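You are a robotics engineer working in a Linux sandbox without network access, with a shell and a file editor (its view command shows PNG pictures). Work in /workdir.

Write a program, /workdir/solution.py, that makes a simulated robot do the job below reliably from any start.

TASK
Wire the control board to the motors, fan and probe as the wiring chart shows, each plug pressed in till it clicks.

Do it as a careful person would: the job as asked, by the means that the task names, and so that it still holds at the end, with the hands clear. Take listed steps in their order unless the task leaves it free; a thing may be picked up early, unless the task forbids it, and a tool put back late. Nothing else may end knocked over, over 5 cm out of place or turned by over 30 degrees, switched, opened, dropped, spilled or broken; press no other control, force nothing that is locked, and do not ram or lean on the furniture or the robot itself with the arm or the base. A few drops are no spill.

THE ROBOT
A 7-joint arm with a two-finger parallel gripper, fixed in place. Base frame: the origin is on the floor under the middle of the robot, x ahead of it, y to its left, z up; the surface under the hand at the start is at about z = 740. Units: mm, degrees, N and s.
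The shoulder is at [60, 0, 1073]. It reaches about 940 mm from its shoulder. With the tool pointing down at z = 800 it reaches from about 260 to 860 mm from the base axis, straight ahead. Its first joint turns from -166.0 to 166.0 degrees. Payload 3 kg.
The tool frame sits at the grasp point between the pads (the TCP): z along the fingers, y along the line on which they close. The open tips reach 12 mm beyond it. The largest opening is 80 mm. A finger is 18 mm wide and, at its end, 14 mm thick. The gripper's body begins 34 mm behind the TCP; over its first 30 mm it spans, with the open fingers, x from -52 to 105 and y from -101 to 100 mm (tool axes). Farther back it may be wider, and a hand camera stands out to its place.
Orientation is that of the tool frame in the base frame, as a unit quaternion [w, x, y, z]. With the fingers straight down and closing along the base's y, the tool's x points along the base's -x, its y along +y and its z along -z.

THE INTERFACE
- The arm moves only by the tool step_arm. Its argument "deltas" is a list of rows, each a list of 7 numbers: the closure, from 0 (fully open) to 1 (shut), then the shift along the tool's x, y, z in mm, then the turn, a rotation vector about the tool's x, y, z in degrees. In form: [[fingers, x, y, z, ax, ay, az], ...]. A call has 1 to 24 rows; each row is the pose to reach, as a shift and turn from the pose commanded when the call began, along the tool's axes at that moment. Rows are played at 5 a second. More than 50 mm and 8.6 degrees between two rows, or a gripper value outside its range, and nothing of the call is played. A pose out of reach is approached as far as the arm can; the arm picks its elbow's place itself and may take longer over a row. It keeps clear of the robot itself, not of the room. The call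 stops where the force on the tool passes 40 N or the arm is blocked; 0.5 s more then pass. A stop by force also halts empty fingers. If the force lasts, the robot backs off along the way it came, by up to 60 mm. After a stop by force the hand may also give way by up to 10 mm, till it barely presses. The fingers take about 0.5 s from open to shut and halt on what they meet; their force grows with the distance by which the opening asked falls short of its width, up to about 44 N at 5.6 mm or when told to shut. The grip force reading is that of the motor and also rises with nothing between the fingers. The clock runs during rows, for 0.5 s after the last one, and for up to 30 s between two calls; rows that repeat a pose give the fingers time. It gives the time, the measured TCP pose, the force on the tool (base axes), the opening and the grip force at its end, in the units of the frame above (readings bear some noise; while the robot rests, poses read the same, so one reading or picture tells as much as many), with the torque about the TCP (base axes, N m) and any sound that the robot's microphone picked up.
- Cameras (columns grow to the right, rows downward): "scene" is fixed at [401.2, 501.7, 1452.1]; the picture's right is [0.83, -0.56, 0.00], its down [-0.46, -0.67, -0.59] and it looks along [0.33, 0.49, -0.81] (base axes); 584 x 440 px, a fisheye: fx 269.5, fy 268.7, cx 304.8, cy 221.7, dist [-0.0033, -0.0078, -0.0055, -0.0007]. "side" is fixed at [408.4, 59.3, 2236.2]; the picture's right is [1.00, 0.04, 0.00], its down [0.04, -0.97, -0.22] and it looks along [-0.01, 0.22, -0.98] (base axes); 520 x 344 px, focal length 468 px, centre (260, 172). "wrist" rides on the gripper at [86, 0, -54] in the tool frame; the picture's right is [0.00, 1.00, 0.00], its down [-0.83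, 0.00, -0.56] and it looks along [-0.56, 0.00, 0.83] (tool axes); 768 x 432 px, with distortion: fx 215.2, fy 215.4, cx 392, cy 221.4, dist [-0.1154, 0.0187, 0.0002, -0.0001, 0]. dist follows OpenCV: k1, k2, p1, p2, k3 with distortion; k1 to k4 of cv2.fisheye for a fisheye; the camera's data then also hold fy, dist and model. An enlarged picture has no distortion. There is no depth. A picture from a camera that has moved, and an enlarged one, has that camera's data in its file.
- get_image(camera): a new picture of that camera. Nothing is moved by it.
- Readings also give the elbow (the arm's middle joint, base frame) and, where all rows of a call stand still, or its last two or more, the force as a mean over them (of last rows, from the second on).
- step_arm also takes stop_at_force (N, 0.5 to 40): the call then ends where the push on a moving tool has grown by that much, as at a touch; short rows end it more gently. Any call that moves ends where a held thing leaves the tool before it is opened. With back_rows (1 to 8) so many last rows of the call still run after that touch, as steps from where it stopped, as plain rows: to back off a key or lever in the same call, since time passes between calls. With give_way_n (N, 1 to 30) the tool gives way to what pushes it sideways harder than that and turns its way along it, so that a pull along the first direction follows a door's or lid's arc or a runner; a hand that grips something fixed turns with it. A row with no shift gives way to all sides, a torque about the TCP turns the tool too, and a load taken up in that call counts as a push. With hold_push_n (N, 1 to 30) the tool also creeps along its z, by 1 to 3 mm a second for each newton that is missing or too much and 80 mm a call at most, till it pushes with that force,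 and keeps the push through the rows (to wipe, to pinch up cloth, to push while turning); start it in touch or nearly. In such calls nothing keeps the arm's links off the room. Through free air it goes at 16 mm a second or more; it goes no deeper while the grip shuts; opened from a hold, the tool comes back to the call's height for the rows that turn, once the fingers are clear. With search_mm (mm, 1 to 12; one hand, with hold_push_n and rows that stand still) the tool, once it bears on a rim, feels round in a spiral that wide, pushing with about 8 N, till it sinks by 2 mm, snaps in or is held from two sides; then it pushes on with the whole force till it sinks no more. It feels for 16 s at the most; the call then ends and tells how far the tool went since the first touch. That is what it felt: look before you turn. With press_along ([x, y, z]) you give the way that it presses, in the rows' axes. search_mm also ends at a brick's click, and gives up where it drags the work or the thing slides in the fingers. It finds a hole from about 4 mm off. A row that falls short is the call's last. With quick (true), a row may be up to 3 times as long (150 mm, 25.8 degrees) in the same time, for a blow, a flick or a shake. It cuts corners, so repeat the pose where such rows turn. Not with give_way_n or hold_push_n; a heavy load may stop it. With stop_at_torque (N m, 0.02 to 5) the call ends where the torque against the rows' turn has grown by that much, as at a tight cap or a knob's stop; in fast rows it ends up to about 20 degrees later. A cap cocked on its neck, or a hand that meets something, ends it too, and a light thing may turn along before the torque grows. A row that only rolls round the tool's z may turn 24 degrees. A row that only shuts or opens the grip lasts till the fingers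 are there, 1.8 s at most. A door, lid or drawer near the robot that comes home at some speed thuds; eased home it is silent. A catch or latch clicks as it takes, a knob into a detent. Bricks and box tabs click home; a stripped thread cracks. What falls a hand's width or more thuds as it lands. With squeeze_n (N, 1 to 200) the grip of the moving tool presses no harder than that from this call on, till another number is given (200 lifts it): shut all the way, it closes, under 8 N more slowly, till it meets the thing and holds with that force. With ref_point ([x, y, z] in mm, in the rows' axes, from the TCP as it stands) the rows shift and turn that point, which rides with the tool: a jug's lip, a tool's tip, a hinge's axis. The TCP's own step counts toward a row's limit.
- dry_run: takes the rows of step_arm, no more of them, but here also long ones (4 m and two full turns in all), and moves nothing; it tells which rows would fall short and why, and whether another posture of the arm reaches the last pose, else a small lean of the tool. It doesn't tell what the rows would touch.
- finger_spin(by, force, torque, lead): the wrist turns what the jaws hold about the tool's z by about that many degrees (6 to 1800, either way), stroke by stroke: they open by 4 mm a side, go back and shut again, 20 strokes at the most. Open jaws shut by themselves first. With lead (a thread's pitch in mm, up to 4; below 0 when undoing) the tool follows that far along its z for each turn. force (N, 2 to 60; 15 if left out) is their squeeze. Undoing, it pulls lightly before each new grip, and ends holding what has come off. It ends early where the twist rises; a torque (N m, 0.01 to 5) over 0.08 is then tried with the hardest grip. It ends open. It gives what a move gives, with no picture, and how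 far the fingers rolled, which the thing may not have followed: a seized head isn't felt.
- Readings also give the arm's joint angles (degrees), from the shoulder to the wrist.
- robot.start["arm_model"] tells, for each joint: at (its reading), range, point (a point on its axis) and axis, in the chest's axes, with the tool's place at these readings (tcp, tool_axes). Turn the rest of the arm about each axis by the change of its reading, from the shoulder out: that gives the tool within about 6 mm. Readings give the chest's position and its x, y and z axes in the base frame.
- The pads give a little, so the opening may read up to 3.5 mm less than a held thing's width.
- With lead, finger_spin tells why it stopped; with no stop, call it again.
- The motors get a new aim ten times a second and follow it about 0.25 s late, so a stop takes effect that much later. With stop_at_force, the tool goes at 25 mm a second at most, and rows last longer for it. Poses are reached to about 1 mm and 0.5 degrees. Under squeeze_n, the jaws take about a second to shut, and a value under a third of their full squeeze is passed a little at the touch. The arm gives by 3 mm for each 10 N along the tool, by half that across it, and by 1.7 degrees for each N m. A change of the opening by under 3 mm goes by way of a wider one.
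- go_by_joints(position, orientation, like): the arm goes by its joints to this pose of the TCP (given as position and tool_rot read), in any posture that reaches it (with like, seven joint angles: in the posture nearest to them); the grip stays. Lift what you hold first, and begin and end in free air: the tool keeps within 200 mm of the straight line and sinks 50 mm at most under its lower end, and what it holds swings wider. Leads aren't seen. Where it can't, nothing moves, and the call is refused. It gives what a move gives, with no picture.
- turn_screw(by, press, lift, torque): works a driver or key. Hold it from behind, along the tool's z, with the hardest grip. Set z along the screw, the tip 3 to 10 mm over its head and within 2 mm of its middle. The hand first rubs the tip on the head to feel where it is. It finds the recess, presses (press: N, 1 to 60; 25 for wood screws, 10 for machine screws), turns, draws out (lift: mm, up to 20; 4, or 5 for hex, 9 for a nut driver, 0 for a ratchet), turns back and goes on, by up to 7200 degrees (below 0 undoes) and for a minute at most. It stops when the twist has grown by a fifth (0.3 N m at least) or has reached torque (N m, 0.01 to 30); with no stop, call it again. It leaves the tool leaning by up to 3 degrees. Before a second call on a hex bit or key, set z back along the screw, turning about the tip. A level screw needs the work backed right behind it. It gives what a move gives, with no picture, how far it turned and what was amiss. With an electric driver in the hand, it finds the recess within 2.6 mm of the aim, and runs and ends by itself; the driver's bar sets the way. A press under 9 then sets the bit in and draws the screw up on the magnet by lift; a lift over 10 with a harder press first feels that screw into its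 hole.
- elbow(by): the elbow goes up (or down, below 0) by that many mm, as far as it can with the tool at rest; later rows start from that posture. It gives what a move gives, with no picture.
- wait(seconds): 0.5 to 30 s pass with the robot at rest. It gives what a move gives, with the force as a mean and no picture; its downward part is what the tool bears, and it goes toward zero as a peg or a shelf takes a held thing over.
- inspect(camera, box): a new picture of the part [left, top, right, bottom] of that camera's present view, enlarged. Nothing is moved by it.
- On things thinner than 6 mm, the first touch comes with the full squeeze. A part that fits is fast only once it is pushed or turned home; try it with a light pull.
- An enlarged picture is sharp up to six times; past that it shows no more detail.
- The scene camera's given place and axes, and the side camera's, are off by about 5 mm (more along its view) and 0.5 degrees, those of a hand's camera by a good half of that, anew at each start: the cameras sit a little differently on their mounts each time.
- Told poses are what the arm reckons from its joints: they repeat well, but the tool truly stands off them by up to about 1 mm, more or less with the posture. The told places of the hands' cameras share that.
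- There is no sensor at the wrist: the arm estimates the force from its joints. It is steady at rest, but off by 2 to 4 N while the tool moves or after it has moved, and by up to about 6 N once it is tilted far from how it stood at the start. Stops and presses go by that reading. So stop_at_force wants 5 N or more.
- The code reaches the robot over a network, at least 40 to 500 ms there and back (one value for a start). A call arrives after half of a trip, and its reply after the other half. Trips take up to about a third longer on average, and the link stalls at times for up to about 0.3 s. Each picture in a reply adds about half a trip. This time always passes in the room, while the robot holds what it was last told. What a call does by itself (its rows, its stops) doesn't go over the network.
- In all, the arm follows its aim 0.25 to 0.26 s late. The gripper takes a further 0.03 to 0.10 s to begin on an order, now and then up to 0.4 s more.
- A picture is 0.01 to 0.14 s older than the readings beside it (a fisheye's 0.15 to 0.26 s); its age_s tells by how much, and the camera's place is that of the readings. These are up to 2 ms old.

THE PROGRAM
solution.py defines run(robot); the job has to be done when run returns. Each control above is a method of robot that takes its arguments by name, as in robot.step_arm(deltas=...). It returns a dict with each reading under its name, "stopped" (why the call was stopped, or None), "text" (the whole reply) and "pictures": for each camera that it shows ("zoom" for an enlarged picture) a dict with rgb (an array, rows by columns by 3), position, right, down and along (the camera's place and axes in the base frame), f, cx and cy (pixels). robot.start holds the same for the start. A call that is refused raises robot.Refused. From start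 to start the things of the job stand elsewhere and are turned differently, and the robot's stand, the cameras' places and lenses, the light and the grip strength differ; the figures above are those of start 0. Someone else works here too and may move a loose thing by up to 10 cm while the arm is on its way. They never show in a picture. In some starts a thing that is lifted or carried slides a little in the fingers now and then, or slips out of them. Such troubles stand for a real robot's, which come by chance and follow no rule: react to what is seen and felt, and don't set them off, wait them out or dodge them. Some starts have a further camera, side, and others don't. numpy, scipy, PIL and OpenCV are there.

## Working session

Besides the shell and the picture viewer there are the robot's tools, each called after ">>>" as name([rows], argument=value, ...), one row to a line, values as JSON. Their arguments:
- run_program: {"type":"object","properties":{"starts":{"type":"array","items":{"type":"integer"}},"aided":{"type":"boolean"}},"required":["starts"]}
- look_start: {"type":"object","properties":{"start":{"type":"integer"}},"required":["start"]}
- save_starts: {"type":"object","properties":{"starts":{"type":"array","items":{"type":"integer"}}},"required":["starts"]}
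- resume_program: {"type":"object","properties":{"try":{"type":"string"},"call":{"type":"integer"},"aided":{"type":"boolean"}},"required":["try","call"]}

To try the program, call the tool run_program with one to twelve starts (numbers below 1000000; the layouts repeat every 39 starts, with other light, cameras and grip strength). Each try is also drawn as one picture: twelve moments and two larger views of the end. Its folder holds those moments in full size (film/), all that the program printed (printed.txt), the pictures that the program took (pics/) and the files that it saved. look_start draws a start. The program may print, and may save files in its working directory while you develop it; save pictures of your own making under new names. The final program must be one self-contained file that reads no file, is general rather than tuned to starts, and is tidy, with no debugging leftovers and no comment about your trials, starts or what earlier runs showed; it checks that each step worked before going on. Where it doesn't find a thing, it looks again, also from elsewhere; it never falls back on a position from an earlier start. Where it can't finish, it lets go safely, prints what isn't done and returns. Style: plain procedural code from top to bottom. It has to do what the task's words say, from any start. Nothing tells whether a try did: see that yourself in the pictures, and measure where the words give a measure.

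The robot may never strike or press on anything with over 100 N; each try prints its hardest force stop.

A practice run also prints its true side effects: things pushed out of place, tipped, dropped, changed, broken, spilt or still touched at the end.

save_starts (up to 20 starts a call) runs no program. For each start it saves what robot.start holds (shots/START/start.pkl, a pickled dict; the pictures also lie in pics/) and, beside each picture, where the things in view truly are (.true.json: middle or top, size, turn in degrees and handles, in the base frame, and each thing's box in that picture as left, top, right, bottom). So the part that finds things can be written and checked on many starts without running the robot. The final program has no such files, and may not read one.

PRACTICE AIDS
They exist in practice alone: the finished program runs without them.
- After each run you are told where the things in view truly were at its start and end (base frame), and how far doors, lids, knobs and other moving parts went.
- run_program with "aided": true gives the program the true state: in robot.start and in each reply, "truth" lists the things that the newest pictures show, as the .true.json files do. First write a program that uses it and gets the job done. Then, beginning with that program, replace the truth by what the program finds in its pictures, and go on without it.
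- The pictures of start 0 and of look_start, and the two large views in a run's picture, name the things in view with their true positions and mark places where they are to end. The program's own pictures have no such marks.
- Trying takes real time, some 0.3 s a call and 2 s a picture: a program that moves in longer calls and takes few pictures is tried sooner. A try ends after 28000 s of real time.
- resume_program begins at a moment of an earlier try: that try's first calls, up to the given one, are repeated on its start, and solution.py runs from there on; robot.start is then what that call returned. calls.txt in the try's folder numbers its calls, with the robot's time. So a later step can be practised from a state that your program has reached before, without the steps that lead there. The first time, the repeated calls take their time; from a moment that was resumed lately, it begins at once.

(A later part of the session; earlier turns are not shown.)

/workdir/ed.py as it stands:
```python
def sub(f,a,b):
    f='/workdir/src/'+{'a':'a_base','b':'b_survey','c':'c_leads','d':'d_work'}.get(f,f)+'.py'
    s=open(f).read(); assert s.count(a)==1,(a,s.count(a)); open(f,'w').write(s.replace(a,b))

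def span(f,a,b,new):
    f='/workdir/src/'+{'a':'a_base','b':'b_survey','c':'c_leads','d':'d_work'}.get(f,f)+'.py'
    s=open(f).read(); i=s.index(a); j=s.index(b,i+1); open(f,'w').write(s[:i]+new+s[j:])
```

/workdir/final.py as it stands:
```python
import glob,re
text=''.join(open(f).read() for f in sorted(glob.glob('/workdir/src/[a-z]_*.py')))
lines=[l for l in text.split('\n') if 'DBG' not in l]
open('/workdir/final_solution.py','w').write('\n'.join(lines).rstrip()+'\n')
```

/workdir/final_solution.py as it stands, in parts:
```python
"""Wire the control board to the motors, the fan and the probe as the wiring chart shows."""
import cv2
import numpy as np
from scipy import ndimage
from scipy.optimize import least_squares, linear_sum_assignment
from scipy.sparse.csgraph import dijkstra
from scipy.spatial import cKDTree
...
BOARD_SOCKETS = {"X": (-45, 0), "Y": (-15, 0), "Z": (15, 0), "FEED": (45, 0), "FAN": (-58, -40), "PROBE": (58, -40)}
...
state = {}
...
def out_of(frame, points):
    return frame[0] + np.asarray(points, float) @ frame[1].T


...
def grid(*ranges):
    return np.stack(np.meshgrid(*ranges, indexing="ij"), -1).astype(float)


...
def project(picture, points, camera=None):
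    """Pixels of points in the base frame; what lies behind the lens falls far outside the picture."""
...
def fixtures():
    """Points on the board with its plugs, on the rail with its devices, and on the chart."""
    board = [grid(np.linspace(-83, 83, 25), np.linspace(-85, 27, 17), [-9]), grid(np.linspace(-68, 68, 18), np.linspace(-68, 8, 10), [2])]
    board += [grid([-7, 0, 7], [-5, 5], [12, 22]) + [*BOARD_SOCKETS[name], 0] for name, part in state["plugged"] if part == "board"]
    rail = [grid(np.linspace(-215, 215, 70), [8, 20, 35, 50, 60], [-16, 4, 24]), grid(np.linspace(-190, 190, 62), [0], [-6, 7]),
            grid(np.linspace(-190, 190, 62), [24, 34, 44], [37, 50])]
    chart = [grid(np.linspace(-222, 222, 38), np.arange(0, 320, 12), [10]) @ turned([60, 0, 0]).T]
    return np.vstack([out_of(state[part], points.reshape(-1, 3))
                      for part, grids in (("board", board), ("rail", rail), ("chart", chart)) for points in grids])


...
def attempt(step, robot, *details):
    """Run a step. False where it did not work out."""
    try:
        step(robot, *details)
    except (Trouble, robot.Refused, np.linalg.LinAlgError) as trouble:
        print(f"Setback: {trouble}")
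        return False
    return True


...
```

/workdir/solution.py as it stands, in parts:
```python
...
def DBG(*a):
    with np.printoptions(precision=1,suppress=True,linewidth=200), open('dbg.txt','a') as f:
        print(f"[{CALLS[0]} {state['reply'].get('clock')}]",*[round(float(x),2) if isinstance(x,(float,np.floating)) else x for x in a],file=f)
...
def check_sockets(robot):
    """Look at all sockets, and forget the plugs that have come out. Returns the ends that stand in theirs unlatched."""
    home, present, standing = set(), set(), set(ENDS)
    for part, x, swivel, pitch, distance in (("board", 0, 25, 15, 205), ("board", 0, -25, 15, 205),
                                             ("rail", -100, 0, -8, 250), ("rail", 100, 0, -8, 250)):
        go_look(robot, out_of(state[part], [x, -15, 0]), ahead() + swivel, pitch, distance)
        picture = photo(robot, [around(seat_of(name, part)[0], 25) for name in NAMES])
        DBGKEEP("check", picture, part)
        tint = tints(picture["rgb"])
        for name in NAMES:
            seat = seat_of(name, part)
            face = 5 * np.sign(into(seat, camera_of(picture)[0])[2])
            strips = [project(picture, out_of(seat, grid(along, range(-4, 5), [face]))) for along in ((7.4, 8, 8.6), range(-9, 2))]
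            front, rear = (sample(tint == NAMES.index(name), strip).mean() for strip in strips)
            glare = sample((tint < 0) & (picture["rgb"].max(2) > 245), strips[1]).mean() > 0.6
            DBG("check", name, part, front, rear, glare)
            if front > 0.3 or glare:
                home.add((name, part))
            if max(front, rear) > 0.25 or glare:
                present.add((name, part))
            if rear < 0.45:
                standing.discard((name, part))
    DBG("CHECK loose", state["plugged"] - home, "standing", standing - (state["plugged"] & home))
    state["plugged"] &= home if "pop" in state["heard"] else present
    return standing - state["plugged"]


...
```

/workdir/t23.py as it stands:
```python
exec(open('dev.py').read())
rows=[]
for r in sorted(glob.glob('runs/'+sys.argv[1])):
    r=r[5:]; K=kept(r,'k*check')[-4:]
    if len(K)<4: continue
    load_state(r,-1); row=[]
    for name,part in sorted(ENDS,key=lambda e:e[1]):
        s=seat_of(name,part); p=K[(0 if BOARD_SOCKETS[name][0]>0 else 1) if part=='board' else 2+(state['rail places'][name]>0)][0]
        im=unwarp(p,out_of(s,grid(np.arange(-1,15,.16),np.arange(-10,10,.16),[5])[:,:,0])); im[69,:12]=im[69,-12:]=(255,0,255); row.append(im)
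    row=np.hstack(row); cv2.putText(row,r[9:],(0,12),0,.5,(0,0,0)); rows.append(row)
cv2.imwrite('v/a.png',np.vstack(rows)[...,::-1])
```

>>> run_program(starts=[272])

```text
start 272: the program ran to its end; ended at 708 s after 463 calls; force stops 0; side effects: none; picture: runs/044_start272/film.png
truly, at the start (base frame, mm): yellow lead middle [489.0, -216.0, 742.0]; yellow plug middle [444.0, -84.0, 745.0], turned 19.0 degrees; yellow plug middle [534.0, -346.0, 745.0], turned -161.0 degrees; green lead middle [397.0, 388.0, 742.0]; green plug middle [404.0, 527.0, 745.0], turned -2.0 degrees; green plug middle [394.0, 250.0, 745.0], turned 178.0 degrees; blue lead middle [459.0, 285.0, 742.0]; blue plug middle [528.0, 406.0, 745.0], turned -29.0 degrees; blue plug middle [394.0, 163.0, 745.0], turned 151.0 degrees; purple lead middle [513.0, -176.0, 743.0]; purple plug middle [560.0, -46.0, 745.0], turned -19.0 degrees; purple plug middle [467.0, -307.0, 745.0], turned 161.0 degrees; red lead middle [581.0, -162.0, 742.0]; red plug middle [602.0, -25.0, 745.0], turned -10.0 degrees; red plug middle [556.0, -298.0, 745.0], turned 170.0 degrees; orange lead middle [606.0, 338.0, 742.0]
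truly, at the end (base frame, mm): yellow lead middle [573.0, 114.0, 795.0]; yellow plug middle [655.0, 116.0, 776.0], turned -90.0 degrees; yellow plug middle [542.0, 126.0, 775.0], turned 90.0 degrees; green lead middle [561.0, 143.0, 787.0]; green plug middle [539.0, 95.0, 777.0], turned 90.0 degrees; green plug middle [655.0, 188.0, 776.0], turned -90.0 degrees; blue lead middle [563.0, 19.0, 785.0]; blue plug middle [655.0, -28.0, 776.0], turned -90.0 degrees; blue plug middle [540.0, 64.0, 777.0], turned 92.0 degrees; purple lead middle [573.0, 39.0, 796.0]; purple plug middle [542.0, 35.0, 775.0], turned 90.0 degrees; purple plug middle [655.0, 44.0, 776.0], turned -90.0 degrees; red lead middle [570.0, 186.0, 781.0]; red plug middle [502.0, 138.0, 776.0], turned 90.0 degrees; red plug middle [655.0, 260.0, 776.0], turned -90.0 degrees; orange lead middle [561.0, -26.0, 784.0]
Setback: the plug did not click
All twelve plugs clicked home.
```

```bash
cd /workdir && grep -E "SHIFT|PRESS|FLUSH|SLID|TROUBLE|LAYD" runs/044_start272/dbg.txt | grep -v " rail " | grep -v "tilt 0" | cut -c1-100
```

```text
[62 99.2] SHIFT tilt 12 48
[76 121.3] PRESS X board [-0.2  1.1  0.4] snap
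[79 125.5] FLUSH X board [-0.1  1.   0.5] snap
[125 194.0] SHIFT tilt 16 48
[137 212.2] PRESS FEED board [-1.7  0.8  0.4] snap
[140 216.1] FLUSH FEED board [-1.5  1.   0.9] snap
[188 293.4] SHIFT tilt 20 48
[201 312.8] PRESS Z board [-0.4 -0.5  1.3] snap
[204 317.0] FLUSH Z board [-0.2 -0.4  1.8] snap
[251 384.7] SHIFT tilt 22 45
[265 407.4] PRESS Y board [-3.8 -0.8 -0.9] 
[269 413.3] PRESS Y board [-1.4 -0.7  0.4] snap
[272 417.4] FLUSH Y board [-1.2 -0.6  0.7] snap
[319 489.4] SHIFT tilt 18 45
[331 508.2] PRESS FAN board [-0.3 -0.1  1.2] snap
[334 512.4] FLUSH FAN board [-0.2 -0.   1.4] snap
[380 583.8] SHIFT tilt 14 48
[390 597.5] SLID
[392 603.6] PRESS PROBE board [-2.7  1.7  4.5] 
[394 604.8] SLID
[396 615.4] PRESS PROBE board [-1.7  1.5  1.2] 
[399 619.4] FLUSH PROBE board [-1.1  1.4  0.9] 
[400 620.6] TROUBLE the plug did not click
[402 620.6] LAYDOWN PROBE
[446 685.3] PRESS PROBE board [-0.9 -0.1  0.4] snap
[449 689.1] FLUSH PROBE board [-0.9 -0.1  0.4] snap
```

```bash
cd /workdir && cp src_041/d_work.py src/d_work.py && python t23.py '044*'
```

```text
(no output)
```

View /workdir/v/a.png

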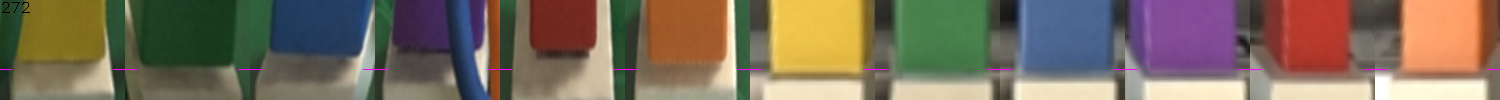

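```bash
cd /workdir && python final.py && wc -l final_solution.py && python -m pyflakes final_solution.py 2>&1 | head; awk 'length>130' final_solution.py | wc -l; sed -n '378,620p' final_solution.py
```

```text
1456 final_solution.py
python3.13: No module named pyflakes
3


# ---------------------------------------------------------------- the board and the rail

def mouths_of(part):
    """(frame, plug width) of each socket: x along the mouth, z out of it."""
    if part == "board":
        return [((np.array([x, y, 0.0]), np.eye(3)), PLUG_WIDTH[name]) for name, (x, y) in BOARD_SOCKETS.items()]
    return [((np.array([x, 0.0, 0.0]), turned([90, 0, 0])), width) for x, width in RAIL_SOCKETS]


def board_guesses(picture):
    """Green patches of about the board's size, as (misfit, frame)."""
    cells = grid(np.arange(-300, 950, 2.5), np.arange(-950, 950, 2.5), [TABLE_Z + 18])[:, :, 0]
    red, green, blue = unwarp(picture, cells).astype(np.float32).transpose(2, 0, 1) + 1
    mask = (green > 1.35 * red) & (green > 1.1 * blue) & (blue > 0.9 * red) & (green > 25)
    mask = cv2.morphologyEx(mask.astype(np.uint8), cv2.MORPH_CLOSE, np.ones((5, 5)))
    guesses = []
    for outline in cv2.findContours(mask, cv2.RETR_EXTERNAL, cv2.CHAIN_APPROX_SIMPLE)[0]:
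        corners = cells[outline[:, 0, 1], outline[:, 0, 0], :2].astype(np.float32)
        (x, y), (long, short), angle = cv2.minAreaRect(corners)
        if long < short:
            long, short, angle = short, long, angle + 90
        if toward(angle + 90)[:2] @ [x, y] < 0:
            angle += 180
        misfit = abs(long - 150) + abs(short - 95)
        if misfit < 70:
            middle = np.array([x, y, TABLE_Z + BOARD_MOUTH_Z])
            guesses.append((misfit, (middle + toward(angle + 90) * 27, turned(UP * angle))))
    return guesses


def match_sockets(pictures, part, guess, reach, swivel):
    """Search around the guess for the part's pattern of dark mouths in pale rims: (score, frame)."""
    cells = grid(np.arange(-reach[0] - 185, reach[0] + 186), np.arange(-reach[1] - 70, reach[1] + 71), [0])[:, :, 0]
    facing = mouths_of(part)[0][0][1]
    scores = {width: 0 for width in (11, 13, 15)}
    for picture in pictures:
        red, camera = blurred(picture["rgb"][..., 0], 1.0), camera_of(picture)

        def shade(x, y):
            return sample(red, project(picture, out_of(guess, cells + facing @ [x, y, 0]), camera))

        long_sides = np.min([shade(x, y) for x in (-3, 3) for y in (-6, 6)], 0)
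        for width in scores:
            rim = np.min([long_sides, shade(-width / 2 - 0.4, 0), shade(width / 2 + 0.4, 0)], 0)
            hole = np.max([shade(x * (width / 2 - 3), y) for x in (-1, 1) for y in (-1.5, 1.5)], 0)
            scores[width] += np.clip((rim - hole) / (rim + hole + 20), 0, 0.4) / len(pictures)
    best = 0.0, guess
    shifts = grid(np.arange(-reach[0], reach[0] + 1), np.arange(-reach[1], reach[1] + 1), [0]).reshape(-1, 3)
    for angle in np.arange(-swivel, swivel + 0.1, 0.4):
        axes = turned(UP * angle)
        total = sum(sample(scores[width], (shifts + axes @ mouth[0] - cells[0, 0])[:, 1::-1])
                    for mouth, width in mouths_of(part)) / 6
        if total.max() > best[0]:
            best = float(total.max()), chained(guess, (shifts[total.argmax()], axes))
    return best


def mouth_edges(picture, part, frame, reach):
    """Where the mouths' edges show: model points, their pixels, and weights across the edge (mm per pixel).
    A bright rim makes a mouth look smaller, so a first pass takes its size."""
    light = blurred(picture["rgb"][..., 0], 0.8) ** 2
    camera = camera_of(picture)
    outward = np.repeat([[1, 0, 0], [-1, 0, 0], [0, 1, 0], [0, -1, 0]], 6, 0)
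    along = outward[:, [1, 0, 2]]
    found = [np.zeros((0, 7))]
    for mouth, width in mouths_of(part):
        half = np.array([width / 2 - 1.4, 3.6, 0])
        for steps in np.outer([reach + 0.8, reach], np.linspace(-1, 1, 41)):
            points = out_of(mouth, (outward + along * np.tile(np.linspace(-0.75, 0.75, 6), 4)[:, None]) * half)
            pixels = project(picture, out_of(frame, points[:, None] + (outward @ mouth[1].T)[:, None] * steps[:, None]), camera)
            profile = sample(light, pixels)
            peak = np.gradient(ndimage.gaussian_filter1d(profile, 2, axis=1), axis=1).argmax(1)
            half[:2] += np.clip(np.median(steps[peak].reshape(2, 2, 6).mean(1), 1), -1, 0.6)
        clear = (profile[:, -1] > 1.6 * profile[:, 0] + 100) & (peak > 1) & (peak < 39)
        tangent = project(picture, out_of(frame, points + along @ mouth[1].T * 0.1), camera) - pixels[:, 20]
        across = unit(tangent[:, ::-1] * [1, -1]) * length(out_of(frame, mouth[0]) - camera[0]) / picture["f"]
        if clear.sum() >= 14 and in_view(picture, pixels).all():
            found.append(np.c_[points, pixels[np.arange(24), peak], across][clear])
    return np.vstack(found)


def edge_misfit(picture, camera, frame, edges):
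    return ((project(picture, out_of(frame, edges[:, :3]), camera) - edges[:, 3:5]) * edges[:, 5:]).sum(1)


def nudged(frame, move):
    return chained(frame, (move[:3], turned(UP * move[3])))


def view_of(picture, part):
    """A view is (part, picture, edges of the mouths); the edges are sought ever more closely."""
    frame = match_sockets([picture], part, state[part], (24, 24), 2)[1]
    for reach in (3.0, 2.0, 1.0, 0.5):
        edges = mouth_edges(picture, part, frame, reach)
        fit = least_squares(lambda x: np.r_[edge_misfit(picture, camera_of(picture), nudged(frame, x), edges), x * 0.02],
                            np.zeros(4), loss="soft_l1", f_scale=0.15)
        frame = nudged(frame, fit.x)
    return part, picture, edges


def adjust(views):
    """Fit the parts' frames and the camera's seat on the hand to the views. False where too few are clear."""
    parts = sorted({view[0] for view in views})
    views = [view for view in views if len(view[2]) >= 40]
    if any(sum(view[0] == part for view in views) < 2 for part in parts):
        return False

    def frames(x):
        return {part: nudged(state[part], move) for part, move in zip(parts, x[6:].reshape(-1, 4))}

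    def misfit(x):
        return np.concatenate([edge_misfit(picture, camera_of(picture, x), frames(x)[part], edges)
                               for part, picture, edges in views] + [x[:3] * 0.02, x[3:6] * 0.3, x[6:] * 0.005])

    fit = least_squares(misfit, np.r_[state["mount_error"], np.zeros(4 * len(parts))], loss="soft_l1", f_scale=0.3)
    state.update(frames(fit.x), mount_error=fit.x[:6])
    return True


def ahead():
    """The bearing from the board to the rail."""
    return bearing(state["board"][1][:, 1])


def confirm_board(robot, guess):
    """Look closely for the board near the guess; that also tells roughly how far the camera sits off along its view."""
    go_look(robot, out_of(guess, [0, -20, 0]), bearing(guess[1][:, 1]), -8, 230)
    picture, matches = photo(robot, out_of(guess, grid([-110, 110], [-85, 45], [0]))), []
    for depth in range(-16, 17, 4):
        state["mount_error"][2] = depth
        matches.append((*match_sockets([picture], "board", guess, (40, 40), 16), depth))
    score, state["board"], state["mount_error"][2] = max(matches, key=lambda match: match[0])
    if score < 0.18:
        raise Trouble("a green patch is not the board")
    state["views"] = [view_of(picture, "board")]


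def find_board(robot):
    pictures = list(robot.start["pictures"].values())
    azimuth = bearing(robot.start["position"])
    for sweep in (0, -40, 40, -80, 80, 0):
        guesses = sorted((guess for picture in pictures for guess in board_guesses(picture)), key=lambda g: g[0])
        if any(attempt(confirm_board, robot, guess) for _, guess in guesses[:3]):
            return
        attempt(go_look, robot, toward(azimuth + sweep) * 520 + UP * TABLE_Z, azimuth + sweep, -15, 380)
        pictures = [photo(robot), robot.get_image(camera="scene")["pictures"]["scene"]]
    raise Trouble("the control board was not found")


def survey(robot):
    """Find the board and the rail, and calibrate the hand camera on their sockets."""
    find_board(robot)
    views = state["views"]
    for looks in (((-70, -40), (0, 15), (90, -40), (160, -15)), ((-30, 12), (30, -25), (95, 10))):
        for swivel, pitch in looks:
            go_look(robot, out_of(state["board"], [0, -20, 0]), ahead() + swivel, pitch, 190)
            views.append(view_of(photo(robot, out_of(state["board"], grid([-78, 78], [-58, 18], [0]))), "board"))
        if adjust(views):
            break
    else:
        raise Trouble("the board's sockets were not made out")
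    guess = shifted(state["board"], toward(ahead()) * 125 + UP * (RAIL_MOUTH_Z - BOARD_MOUTH_Z))
    for pitch, distance in ((20, 220), (12, 190), (27, 250)):
        pictures = []
        for side in (100, -100):
            go_look(robot, out_of(guess, [side, 0, 0]), ahead(), pitch, distance)
            pictures.append(photo(robot, out_of(guess, grid([side - 160, side + 160], [-40, 40], [0]))))
        score, state["rail"] = match_sockets(pictures, "rail", guess, (120, 60), 12)
        if score > 0.06 and adjust(views + [view_of(picture, "rail") for picture in pictures]):
            break
    else:
        raise Trouble("the rail's sockets were not made out")
    state["table"] = (state["board"][0][2] - BOARD_MOUTH_Z + state["rail"][0][2] - RAIL_MOUTH_Z) / 2


def begin(robot):
    start = robot.start
    state.clear()
    state.update(reply=start, arm=start["arm_model"], chest=np.array(start["chest position"], float),
                 mount_error=np.zeros(6), midline=0.0, closure=0.0, heard="", held=None, plugged=set(), finished=False,
                 misses={name: [] for name in NAMES}, sideways=dict.fromkeys(NAMES, 0), attempts=dict.fromkeys(NAMES, 0))
    state["lens"] = start["pictures"].get("wrist") or robot.get_image(camera="wrist")["pictures"]["wrist"]
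    state["mount"] = chained(inverse(tool_pose()), camera_of(state["lens"]))


# ---------------------------------------------------------------- seeing the leads
# A plug's frame sits amid its body: x toward the nose, y across its width, z out of its broad face.

def disc(size):
    return cv2.getStructuringElement(cv2.MORPH_ELLIPSE, (size, size))


def depth_in(mask):
    return cv2.distanceTransform(mask.astype(np.uint8), cv2.DIST_L2, cv2.DIST_MASK_PRECISE)


def white_of(rgb):
    """The colour cast of a picture that is mostly grey."""
    grey = np.median(rgb[::4, ::4], (0, 1))
    return grey / grey.mean()


def tints(rgb, blur=5):
    """For each pixel, the number of the lead whose colour it has, or -1. Outlines lie where the colour has halved."""
    hue, saturation, value = cv2.cvtColor(blurred(rgb / state["white"], 0.8), cv2.COLOR_RGB2HSV).transpose(2, 0, 1)
    overexposed_orange = (cv2.dilate(rgb[..., 0].copy(), disc(5)) > 250) & (hue > 25) & (hue < 57 - 27 * saturation)
    hue = np.where(overexposed_orange, 25, hue)
    off, colourful = np.abs(wrapped(hue[..., None] - state["hues"])), saturation * value
    glossy = (colourful > 22) & (np.abs(hue - 40) > 30)
    mask = ((saturation > 0.23) | glossy) & (colourful > 6) & (off.min(-1) < 22)
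    mask &= (depth_in(mask) > blur // 2) & (colourful > 20) | (colourful > 0.5 * cv2.dilate(colourful, disc(blur)))
    return np.where(mask, off.argmin(-1), -1)


def at_height(lens, points, z):
    """Where the rays from the lens through the points reach that height."""
    return lens + (points - lens) * ((z - lens[2]) / (points[..., 2] - lens[2]))[..., None]


def overview(robot, variant):
    """A map of the leads around the board: coloured points 1 mm apart, their lead and how far within it they lie."""
    board = state["board"]
    level = state["table"] + 5 - board[0][2]
    x, pitch = ((0, -24), (140, 4), (-140, 4))[variant]
    go_look(robot, out_of(board, [x, 20, level]), ahead(), pitch, 420)
    pictures = [photo(robot, out_of(board, grid([-20 * side, 540 * side], [-190, 190], [level]))) for side in (-1, 1)]
    cells = out_of(board, grid(np.arange(-575, 576), np.arange(-186, 230), [level])[:, :, 0])
    second = in_view(pictures[1], project(pictures[1], cells), 3)
    colours = np.where(second[..., None], unwarp(pictures[1], cells), unwarp(pictures[0], cells))
    state["white"] = white_of(colours[200:-200, 50:280])
    lens, tint = camera_of(pictures[0])[0], tints(colours)
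    x, y, _ = into(board, at_height(lens, cells, state["table"] + 18)).transpose(2, 0, 1)
    on_board = (np.abs(x) < 82) & (y > -84) & (y < 26)
    tint[on_board & (tint == np.median(tint[on_board]))] = -1
    depth = sum(depth_in(tint == number) for number in range(len(NAMES)))
    tint[cv2.dilate((depth > 12).astype(np.uint8), disc(29)) > 0] = -1
    thick = cv2.dilate((depth > 4).astype(np.uint8), disc(11)) > 0
    tops = cells + UP * np.where(thick, 5, -1)[..., None]
    maps = {"points": cells, "tops": tops, "tint": tint, "depth": depth, "thick": thick}
    return {"lens": lens, **{key: values[tint >= 0] for key, values in maps.items()}}
```

```bash
cd /workdir && sed -n '620,850p' final_solution.py
```

```text
def rough_plugs(table, name):
    """Frames of the thick ends of a lead in the map, off the board and the rail."""
    mine = table["tint"] == NAMES.index(name)
    points, depth = table["points"][mine], table["depth"][mine]
    x, y, _ = into(state["board"], points).T
    left = np.where((np.abs(x) < 92) & (y > -94) & (y < 36) | (np.abs(x) < 245) & (y > 108), 0, depth)
    plugs = []
    while len(plugs) < 4 and left.max(initial=0) > 4:
        middle = points[(length(points - points[left.argmax()]) < 16) & (depth > 3.2)].mean(0)
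        distance = length(points - middle)
        cable = points[(distance > 17) & (distance < 38)]
        if len(cable) > 15 and length(middle - cable.mean(0)) > 12:
            plugs.append((middle, turned(UP * bearing(middle - cable.mean(0)))))
        left[distance < 25] = 0
    return plugs


def lead_points(tables, name):
    """Points along a lead in space, from maps seen from different places, and which of them lie on a plug."""
    top, *others = tables
    heights = np.arange(2, 130, 1.5)
    mine = (top["tint"] == NAMES.index(name)) & (top["depth"] > 1.3)
    spots = at_height(top["lens"], top["points"][mine][:, None], state["table"] + heights)
    miss = np.tile(heights * 0.003, (len(spots), 1))
    for table in others:
        seen = cKDTree(table["points"][(table["tint"] == NAMES.index(name)) & (table["depth"] > 1.3)])
        miss += np.minimum(seen.query(at_height(table["lens"], spots, state["table"] + 5))[0], 4)
    miss = ndimage.gaussian_filter1d(miss, 1.5, axis=1)
    found = miss.min(1) < 3
    return spots[np.arange(len(spots)), miss.argmin(1)][found], top["thick"][mine][found]


def plug_sight(picture, name, near):
    """The plug nearest to a point in a picture: a map of the distance from its outline (mm) and the ray to it."""
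    camera = camera_of(picture)
    scale = length(near - camera[0]) / picture["f"]
    mask = (tints(picture["rgb"], 7) == NAMES.index(name)).astype(np.uint8)
    cores = depth_in(cv2.morphologyEx(mask, cv2.MORPH_CLOSE, disc(5))) * scale > 3.4
    count, labels, _, middles = cv2.connectedComponentsWithStats(cores.astype(np.uint8))
    if count < 2:
        raise Trouble("no plug shows where it was expected")
    nearest = 1 + length(middles[1:] - project(picture, near)).argmin()
    colourful = np.ptp(blurred(picture["rgb"] / state["white"], 0.8), axis=2)
    mask &= colourful > 0.22 * np.median(colourful[labels == nearest])
    mask = cv2.medianBlur(cv2.morphologyEx(mask, cv2.MORPH_CLOSE, disc(5)), 5) > 0
    outline = blurred(np.where(mask, 0.5 - depth_in(mask), depth_in(~mask) - 0.5), 1.5) * scale
    return {"picture": picture, "camera": camera, "ray": ray_through(picture, middles[nearest]), "outline": outline}


def plug_edges(width):
    """Points on the body's edges and around the nose's root, the two faces that meet at each, and their rounding."""
    x, y, z = np.eye(3)
    body, root = np.array([10, width / 2, 5]) - ROUNDING, np.array([10, width / 2 - 1.5, 3.5])
    edges = []
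    for a, share in grid([-1, 1], np.linspace(-0.85, 0.85, 6)).reshape(-1, 2):
        edges += [((along * share + first * a + second * b) * body, (first * a, second * b), ROUNDING)
                  for along, first, second in ((x, y, z), (y, z, x), (z, x, y)) for b in (-1, 1)]
        edges += [((x + along * share + side * a) * root, (side * a, -x), 0.15) for along, side in ((y, z), (z, y))]
    return [np.array(column) for column in zip(*edges)]


def hidden_by(low, high, points, rays):
    """Which rays, from the points toward the lens, pass through the box."""
    ends = (np.array([low, high])[:, None, None] - points) / (rays + 1e-9)
    return ends.max(0).min(-1) > np.maximum(ends.min(0).max(-1), 0)


def fit_plug(sights, width, frames, stiffness=1e-3):
    """Fit each frame to the plug's outlines, held back by a stiffness per shift and turn: the best (misfit, frame)."""
    points, faces, rounding = plug_edges(width)
    places, axes = np.array([frame[0] for frame in frames]), np.array([frame[1] for frame in frames])
    moved = np.zeros((len(frames), 6))

    def gaps(points):
        world = places[:, None] + points @ axes.transpose(0, 2, 1)
        pixels = [project(sight["picture"], world, sight["camera"]) for sight in sights]
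        return np.hstack([np.where(in_view(sight["picture"], seen), sample(sight["outline"], seen) + rounding, 1.0)
                          for sight, seen in zip(sights, pixels)])

    def on_outline(sight):
        rays = np.einsum("nij,ni->nj", axes, sight["camera"][0] - places)[:, None] - points
        first, second = np.einsum("pfj,npj->fnp", faces, rays) > 0
        hidden = hidden_by([10, 1.5 - width / 2, -3.5], [17, width / 2 - 1.5, 3.5], points, rays)
        hidden |= hidden_by([-16, -3, -3], [-10, 3, 3], points, rays)
        return np.where(rounding == ROUNDING, (first != second) & ~hidden, first & ~second)

    for tolerance in np.geomspace(3, 0.3, 16):
        gap, used = gaps(points), np.hstack([on_outline(sight) for sight in sights])
        nudged = [points + way * 0.1 for way in np.eye(3)] + [points @ turned(way * 0.1).T for way in np.eye(3)]
        slope = np.stack([(gaps(other) - gap) / 0.1 for other in nudged], 1)
        weighted = slope * (used / (1 + (gap / tolerance) ** 2) ** 2)[:, None]
        system = weighted @ slope.transpose(0, 2, 1) + np.diag(stiffness + np.repeat([0.02, 0.002], 3))
        step = -np.linalg.solve(system, weighted @ gap[..., None] + (moved * stiffness)[..., None])[..., 0]
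        step /= np.maximum(1, np.abs(step / np.repeat([3, 12], 3)).max(1, keepdims=True))
        moved += step
        places, axes = places + np.einsum("nij,nj->ni", axes, step[:, :3]), axes @ turned(step[:, 3:])
    misfit = (np.minimum(np.abs(gaps(points)), 1) * used).sum(1) / used.sum(1)
    ends = grid([13.5, -13], [-1.5, 0, 1.5], [0]).reshape(-1, 3) @ axes.transpose(0, 2, 1) + places[:, None]
    paleness = sum(sample(sight["picture"]["rgb"].min(2), project(sight["picture"], ends)) for sight in sights)
    misfit += paleness[:, :3].sum(1) < paleness[:, 3:].sum(1)
    best = misfit.argmin()
    return float(misfit[best]), (places[best], axes[best])


def plug_pose(sights, width):
    """The plug's frame from one or more sights: (misfit, frame). It lies flat unless the outlines say otherwise."""
    lens, ray = sights[-1]["camera"][0], sights[-1]["ray"]
    middle = lens + ray * (state["table"] + 5 - lens[2]) / ray[2]
    if len(sights) > 1:
        across = [np.eye(3) - np.outer(sight["ray"], sight["ray"]) for sight in sights]
        middle = np.linalg.solve(sum(across), sum(a @ sight["camera"][0] for a, sight in zip(across, sights)))
    level = np.array([0, 0, 0 if len(sights) > 1 else 1e4, 1e4, 1e4, 0])
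    misfit, frame = fit_plug(sights, width, [(middle, turned(UP * yaw)) for yaw in range(0, 360, 20)], level)
    if len(sights) > 1:
        turns = grid(range(0, 360, 36), [-35, 0, 35], [-45, 0, 45, 90]).reshape(-1, 3)
        guesses = [(middle, axes) for axes in Rotation.from_euler("ZYX", turns, degrees=True).as_matrix()]
        free = fit_plug(sights, width, [frame] + guesses * (misfit > 0.15), 1e-4)
        if free[0] < 0.8 * misfit - 0.03:
            misfit, frame = free
    return misfit, (frame[0], frame[1] * ([1, 1, 1] if frame[1][2, 2] > 0 else [1, -1, -1]))


# ---------------------------------------------------------------- reading the chart and the labels

def first_words(patch):
    """The dark writing on a pale patch, up to each gap that may end a word: its shape, and its width over its height."""
    grey = blurred(patch.mean(2), 0.7)
    ink = np.percentile(grey, 80) - grey
    marks = ndimage.label(ink > 0.45 * ink[8:-8, 8:-8].max())[0]
    rim, third = np.r_[0, marks[[0, -1]].ravel(), marks[:, [0, -1]].ravel()], len(marks) // 3
    dark = np.isin(marks, np.setdiff1d(marks[third:-third, 12:-12], rim)) & (np.bincount(marks.ravel())[marks] > 25)
    if not dark.any():
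        raise Trouble("a label is blank")
    rows, columns = np.flatnonzero(dark.any(1)), np.flatnonzero(dark.any(0))
    words = []
    for last in columns[np.r_[np.diff(columns) > 0.4 * len(rows), True]]:
        word = ink[rows[0]:rows[-1] + 1, columns[0]:last + 1]
        shape = blurred(cv2.resize(word, (48, 20), interpolation=cv2.INTER_AREA), 1.3).ravel()
        words.append((unit(shape - shape.mean()), word.shape[1] / word.shape[0]))
    return words


def read_names(patches, names):
    """Which of the names each patch begins with; each name stands on one of them."""
    models = [first_words(cv2.putText(np.full((90, 330, 3), 255, np.uint8), name, (10, 70), cv2.FONT_HERSHEY_SIMPLEX, 2.3,
                                      (0, 0, 0), 9))[-1] for name in names]
    likeness = np.array([[max(shape @ model - abs(np.log(aspect / usual)) for shape, aspect in words) for model, usual in models]
                         for words in map(first_words, patches)])
    rows, columns = linear_sum_assignment(likeness, maximize=True)
    if likeness[rows, columns].min() < 0.1 or (likeness.argmax(1) != columns).sum() > 1:
        raise Trouble("the labels could not be read")
    return [names[k] for k in columns]


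def chart_bars(picture):
    """The six coloured bars that stand for the leads, from the top: the pixels of their two ends, and their hues."""
    hue, saturation, value = cv2.cvtColor(blurred(picture["rgb"] / state["white"], 0.8), cv2.COLOR_RGB2HSV).transpose(2, 0, 1)
    colourful = saturation * value
    mask = (saturation > 0.25) & (colourful > 15) & (colourful > 0.45 * cv2.dilate(colourful, disc(5)))
    _, labels, sizes, _ = cv2.connectedComponentsWithStats(mask.astype(np.uint8))
    right, down = (state["rail"][1].T @ camera_of(picture)[1])[[0, 2], :2] * [[1], [-1]]
    bars = []
    for label in np.flatnonzero(sizes[1:, cv2.CC_STAT_AREA] > 100) + 1:
        pixels = np.argwhere(labels == label)[:, ::-1]
        way = np.linalg.eigh(np.cov(pixels.T))[1][:, ::-1]
        along, across = ((pixels - pixels.mean(0)) @ (way * np.sign(right @ way[:, 0]))).T
        share = (along - along.min()) / np.ptp(along)
        if 6 < np.ptp(along) / (np.ptp(across) + 1) < 16:
            tint = np.angle(np.sum((colourful * np.exp(1j * np.radians(hue)))[labels == label]), deg=True)
            bars.append((np.array([pixels[share < 0.11].mean(0), pixels[share > 0.89].mean(0)]), tint))
    for ends, _ in bars:
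        span = ends[1] - ends[0]
        stack = [bar for bar in bars if length(bar[0] - ends).max() < length(span)
                 and np.abs((bar[0] - ends) @ span).max() < 0.25 * span @ span]
        if len(stack) == len(NAMES):
            return [np.array(column) for column in zip(*sorted(stack, key=lambda bar: bar[0].mean(0) @ down))]
    raise Trouble("the wiring chart was not found")


def sheet_pixels(ends, places):
    """Pixels of places on the chart, counted in rows from the first bar and in bar lengths from the bars' left ends."""
    sheet = cv2.findHomography(grid(range(len(NAMES)), [0, 1]).reshape(-1, 2), ends.reshape(-1, 2))[0]
    return cv2.perspectiveTransform(places, sheet).astype(np.float32)


def chart_frame(picture):
    """The chart's frame: amid its lower edge, with y up the sheet."""
    lens, corners = camera_of(picture)[0], sheet_pixels(chart_bars(picture)[0], grid([6.24], [-0.97, 1.99]))[0]
    left, right = at_height(lens, lens + [ray_through(picture, corner) for corner in corners], state["table"] + 3)
    return (left + right) / 2, turned(UP * bearing(right - left)) @ turned([60, 0, 0])


def read_chart(picture):
    """The chart's rows as (device on the rail, hue of the lead, socket on the board)."""
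    ends, hues = chart_bars(picture)
    columns = []
    for left, right in ((-0.92, -0.08), (1.08, 1.78)):
        cells = [grid(row + np.linspace(-0.68, 0.36, 49), np.arange(left, right, 0.005)) for row in range(len(NAMES))]
        patches = [cv2.remap(picture["rgb"], sheet_pixels(ends, cell), None, cv2.INTER_CUBIC) for cell in cells]
        columns.append(read_names(patches, NAMES))
    leads = linear_sum_assignment(wrapped(hues[:, None] - LEAD_HUES) ** 2)[1]
    return list(zip(columns[0], LEAD_HUES[leads], columns[1]))


def read_rail(picture):
    """Each device's place along the rail: the fan and the probe by their sockets' size, the motors by their labels."""
    places = {}
    for width in set(PLUG_WIDTH.values()):
        names, spots = [name for name in NAMES if PLUG_WIDTH[name] == width], [x for x, size in RAIL_SOCKETS if size == width]
        if len(names) > 1:
            label = grid(np.arange(-20, 20, 0.3), np.arange(33, 11.5, -0.3), [24.5])[:, :, 0].swapaxes(0, 1)
            names = read_names([unwarp(picture, out_of(state["rail"], label + [x, 0, 0])) for x in spots], names)
        places.update(zip(names, spots))
    return places


def read_wiring(robot, x, pitch, distance):
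    """Learn each lead's colour and its place on the rail; a lead goes by the name of its socket on the board."""
    go_look(robot, out_of(state["rail"], [x, 190, 110]), ahead(), pitch, distance)
    picture = photo(robot, out_of(state["rail"], grid([x - 330, x + 330], [170], [0, 200])))
    state["white"] = white_of(picture["rgb"])
    state["chart"] = chart_frame(picture)
    rows = read_chart(photo(robot, out_of(state["chart"], grid([-225, 225], [0, 250], [0]))))
    places = read_rail(photo(robot, out_of(state["rail"], grid([-140, 140], [0, 45], [25]))))
    state["hues"] = np.array([hue for name in NAMES for _, hue, socket in rows if socket == name])
    state["rail places"] = {socket: places[device] for device, _, socket in rows}


# ---------------------------------------------------------------- planning a grasp
```

```bash
cd /workdir && python - <<'E'
exec(open('ed.py').read())
sub('c','        nudged = [points','        trials = [points')
sub('c','for other in nudged]','for other in trials]')
sub('c','        trials = [points','        varied = [points')
sub('c','for other in trials]','for other in varied]')
sub('d','(Trouble, robot.Refused, np.linalg.LinAlgError)','(Trouble, robot.Refused, ValueError, cv2.error)')
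sub('a','''"""Wire the control board to the motors, the fan and the probe as the wiring chart shows."""''',
'''"""Wire the control board to the motors, the fan and the probe as the wiring chart shows.

The hand camera finds the sockets of the board and of the rail that carries the devices, and reads the chart and the
labels. Each lead is then plugged in at the rail, laid out, picked up by its other plug and plugged in at the board.
A plug counts once it is heard to click, and all sockets are looked at before the job ends.
"""''')
E
python final.py && python - <<'E'
import ast,re
s=open('/workdir/final_solution.py').read(); t=ast.parse(s)
for f in ast.walk(t):
    if isinstance(f,ast.FunctionDef):
        st={n.id for n in ast.walk(f) if isinstance(n,ast.Name) and isinstance(n.ctx,ast.Store)}|{a.arg for a in f.args.args}
        ld={n.id for n in ast.walk(f) if isinstance(n,ast.Name) and isinstance(n.ctx,ast.Load)}
        if st-ld-{'_'}: print(f.name,st-ld-{'_'})
        if len(re.findall(r'\b'+f.name+r'\b',s))<2: print('unused fn',f.name)
for n in t.body:
    if isinstance(n,ast.Assign):
        for x in ast.walk(n.targets[0]):
            if isinstance(x,ast.Name) and len(re.findall(r'\b'+x.id+r'\b',s))<2: print('unused const',x.id)
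print([ (i+1,len(l)) for i,l in enumerate(s.split('\n')) if len(l)>130]); print('\n\n\n\n' in s, re.findall(r'open\(|pickle|truth|DBG',s))
E
cp final_solution.py solution.py && python -c "import solution" && head -12 solution.py && md5sum solution.py
```

```text
[(859, 138), (860, 132), (1371, 131)]
False []
"""Wire the control board to the motors, the fan and the probe as the wiring chart shows.

The hand camera finds the sockets of the board and of the rail that carries the devices, and reads the chart and the
labels. Each lead is then plugged in at the rail, laid out, picked up by its other plug and plugged in at the board.
A plug counts once it is heard to click, and all sockets are looked at before the job ends.
"""
import cv2
import numpy as np
from scipy import ndimage
from scipy.optimize import least_squares, linear_sum_assignment
from scipy.sparse.csgraph import dijkstra
from scipy.spatial import cKDTree
580855bb11ef17dd02a13a2da61048eb  solution.py
```

```bash
cd /workdir && python - <<'E'
exec(open('ed.py').read())
span('d','    board = [grid(np.linspace(-83','    rail = [grid','''    board = [grid(np.linspace(-83, 83, 25), np.linspace(-85, 27, 17), [-9]),
             grid(np.linspace(-68, 68, 18), np.linspace(-68, 8, 10), [2])]
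    board += [grid([-7, 0, 7], [-5, 5], [12, 22]) + [*BOARD_SOCKETS[name], 0]
              for name, part in state["plugged"] if part == "board"]
''')
sub('d','''            strips = [project(picture, out_of(seat, grid(along, range(-4, 5), [face]))) for along in ((7.4, 8, 8.6), range(-9, 2))]''',
'''            strips = [project(picture, out_of(seat, grid(along, range(-4, 5), [face])))
                      for along in ((7.4, 8, 8.6), range(-9, 2))]''')
E
python final.py && cp final_solution.py solution.py && python -c "import solution" && md5sum solution.py && rm -rf src_045 && cp -r src src_045
```

```text
69b3af1278eaf0fd79dcfcc897e4a111  solution.py
```

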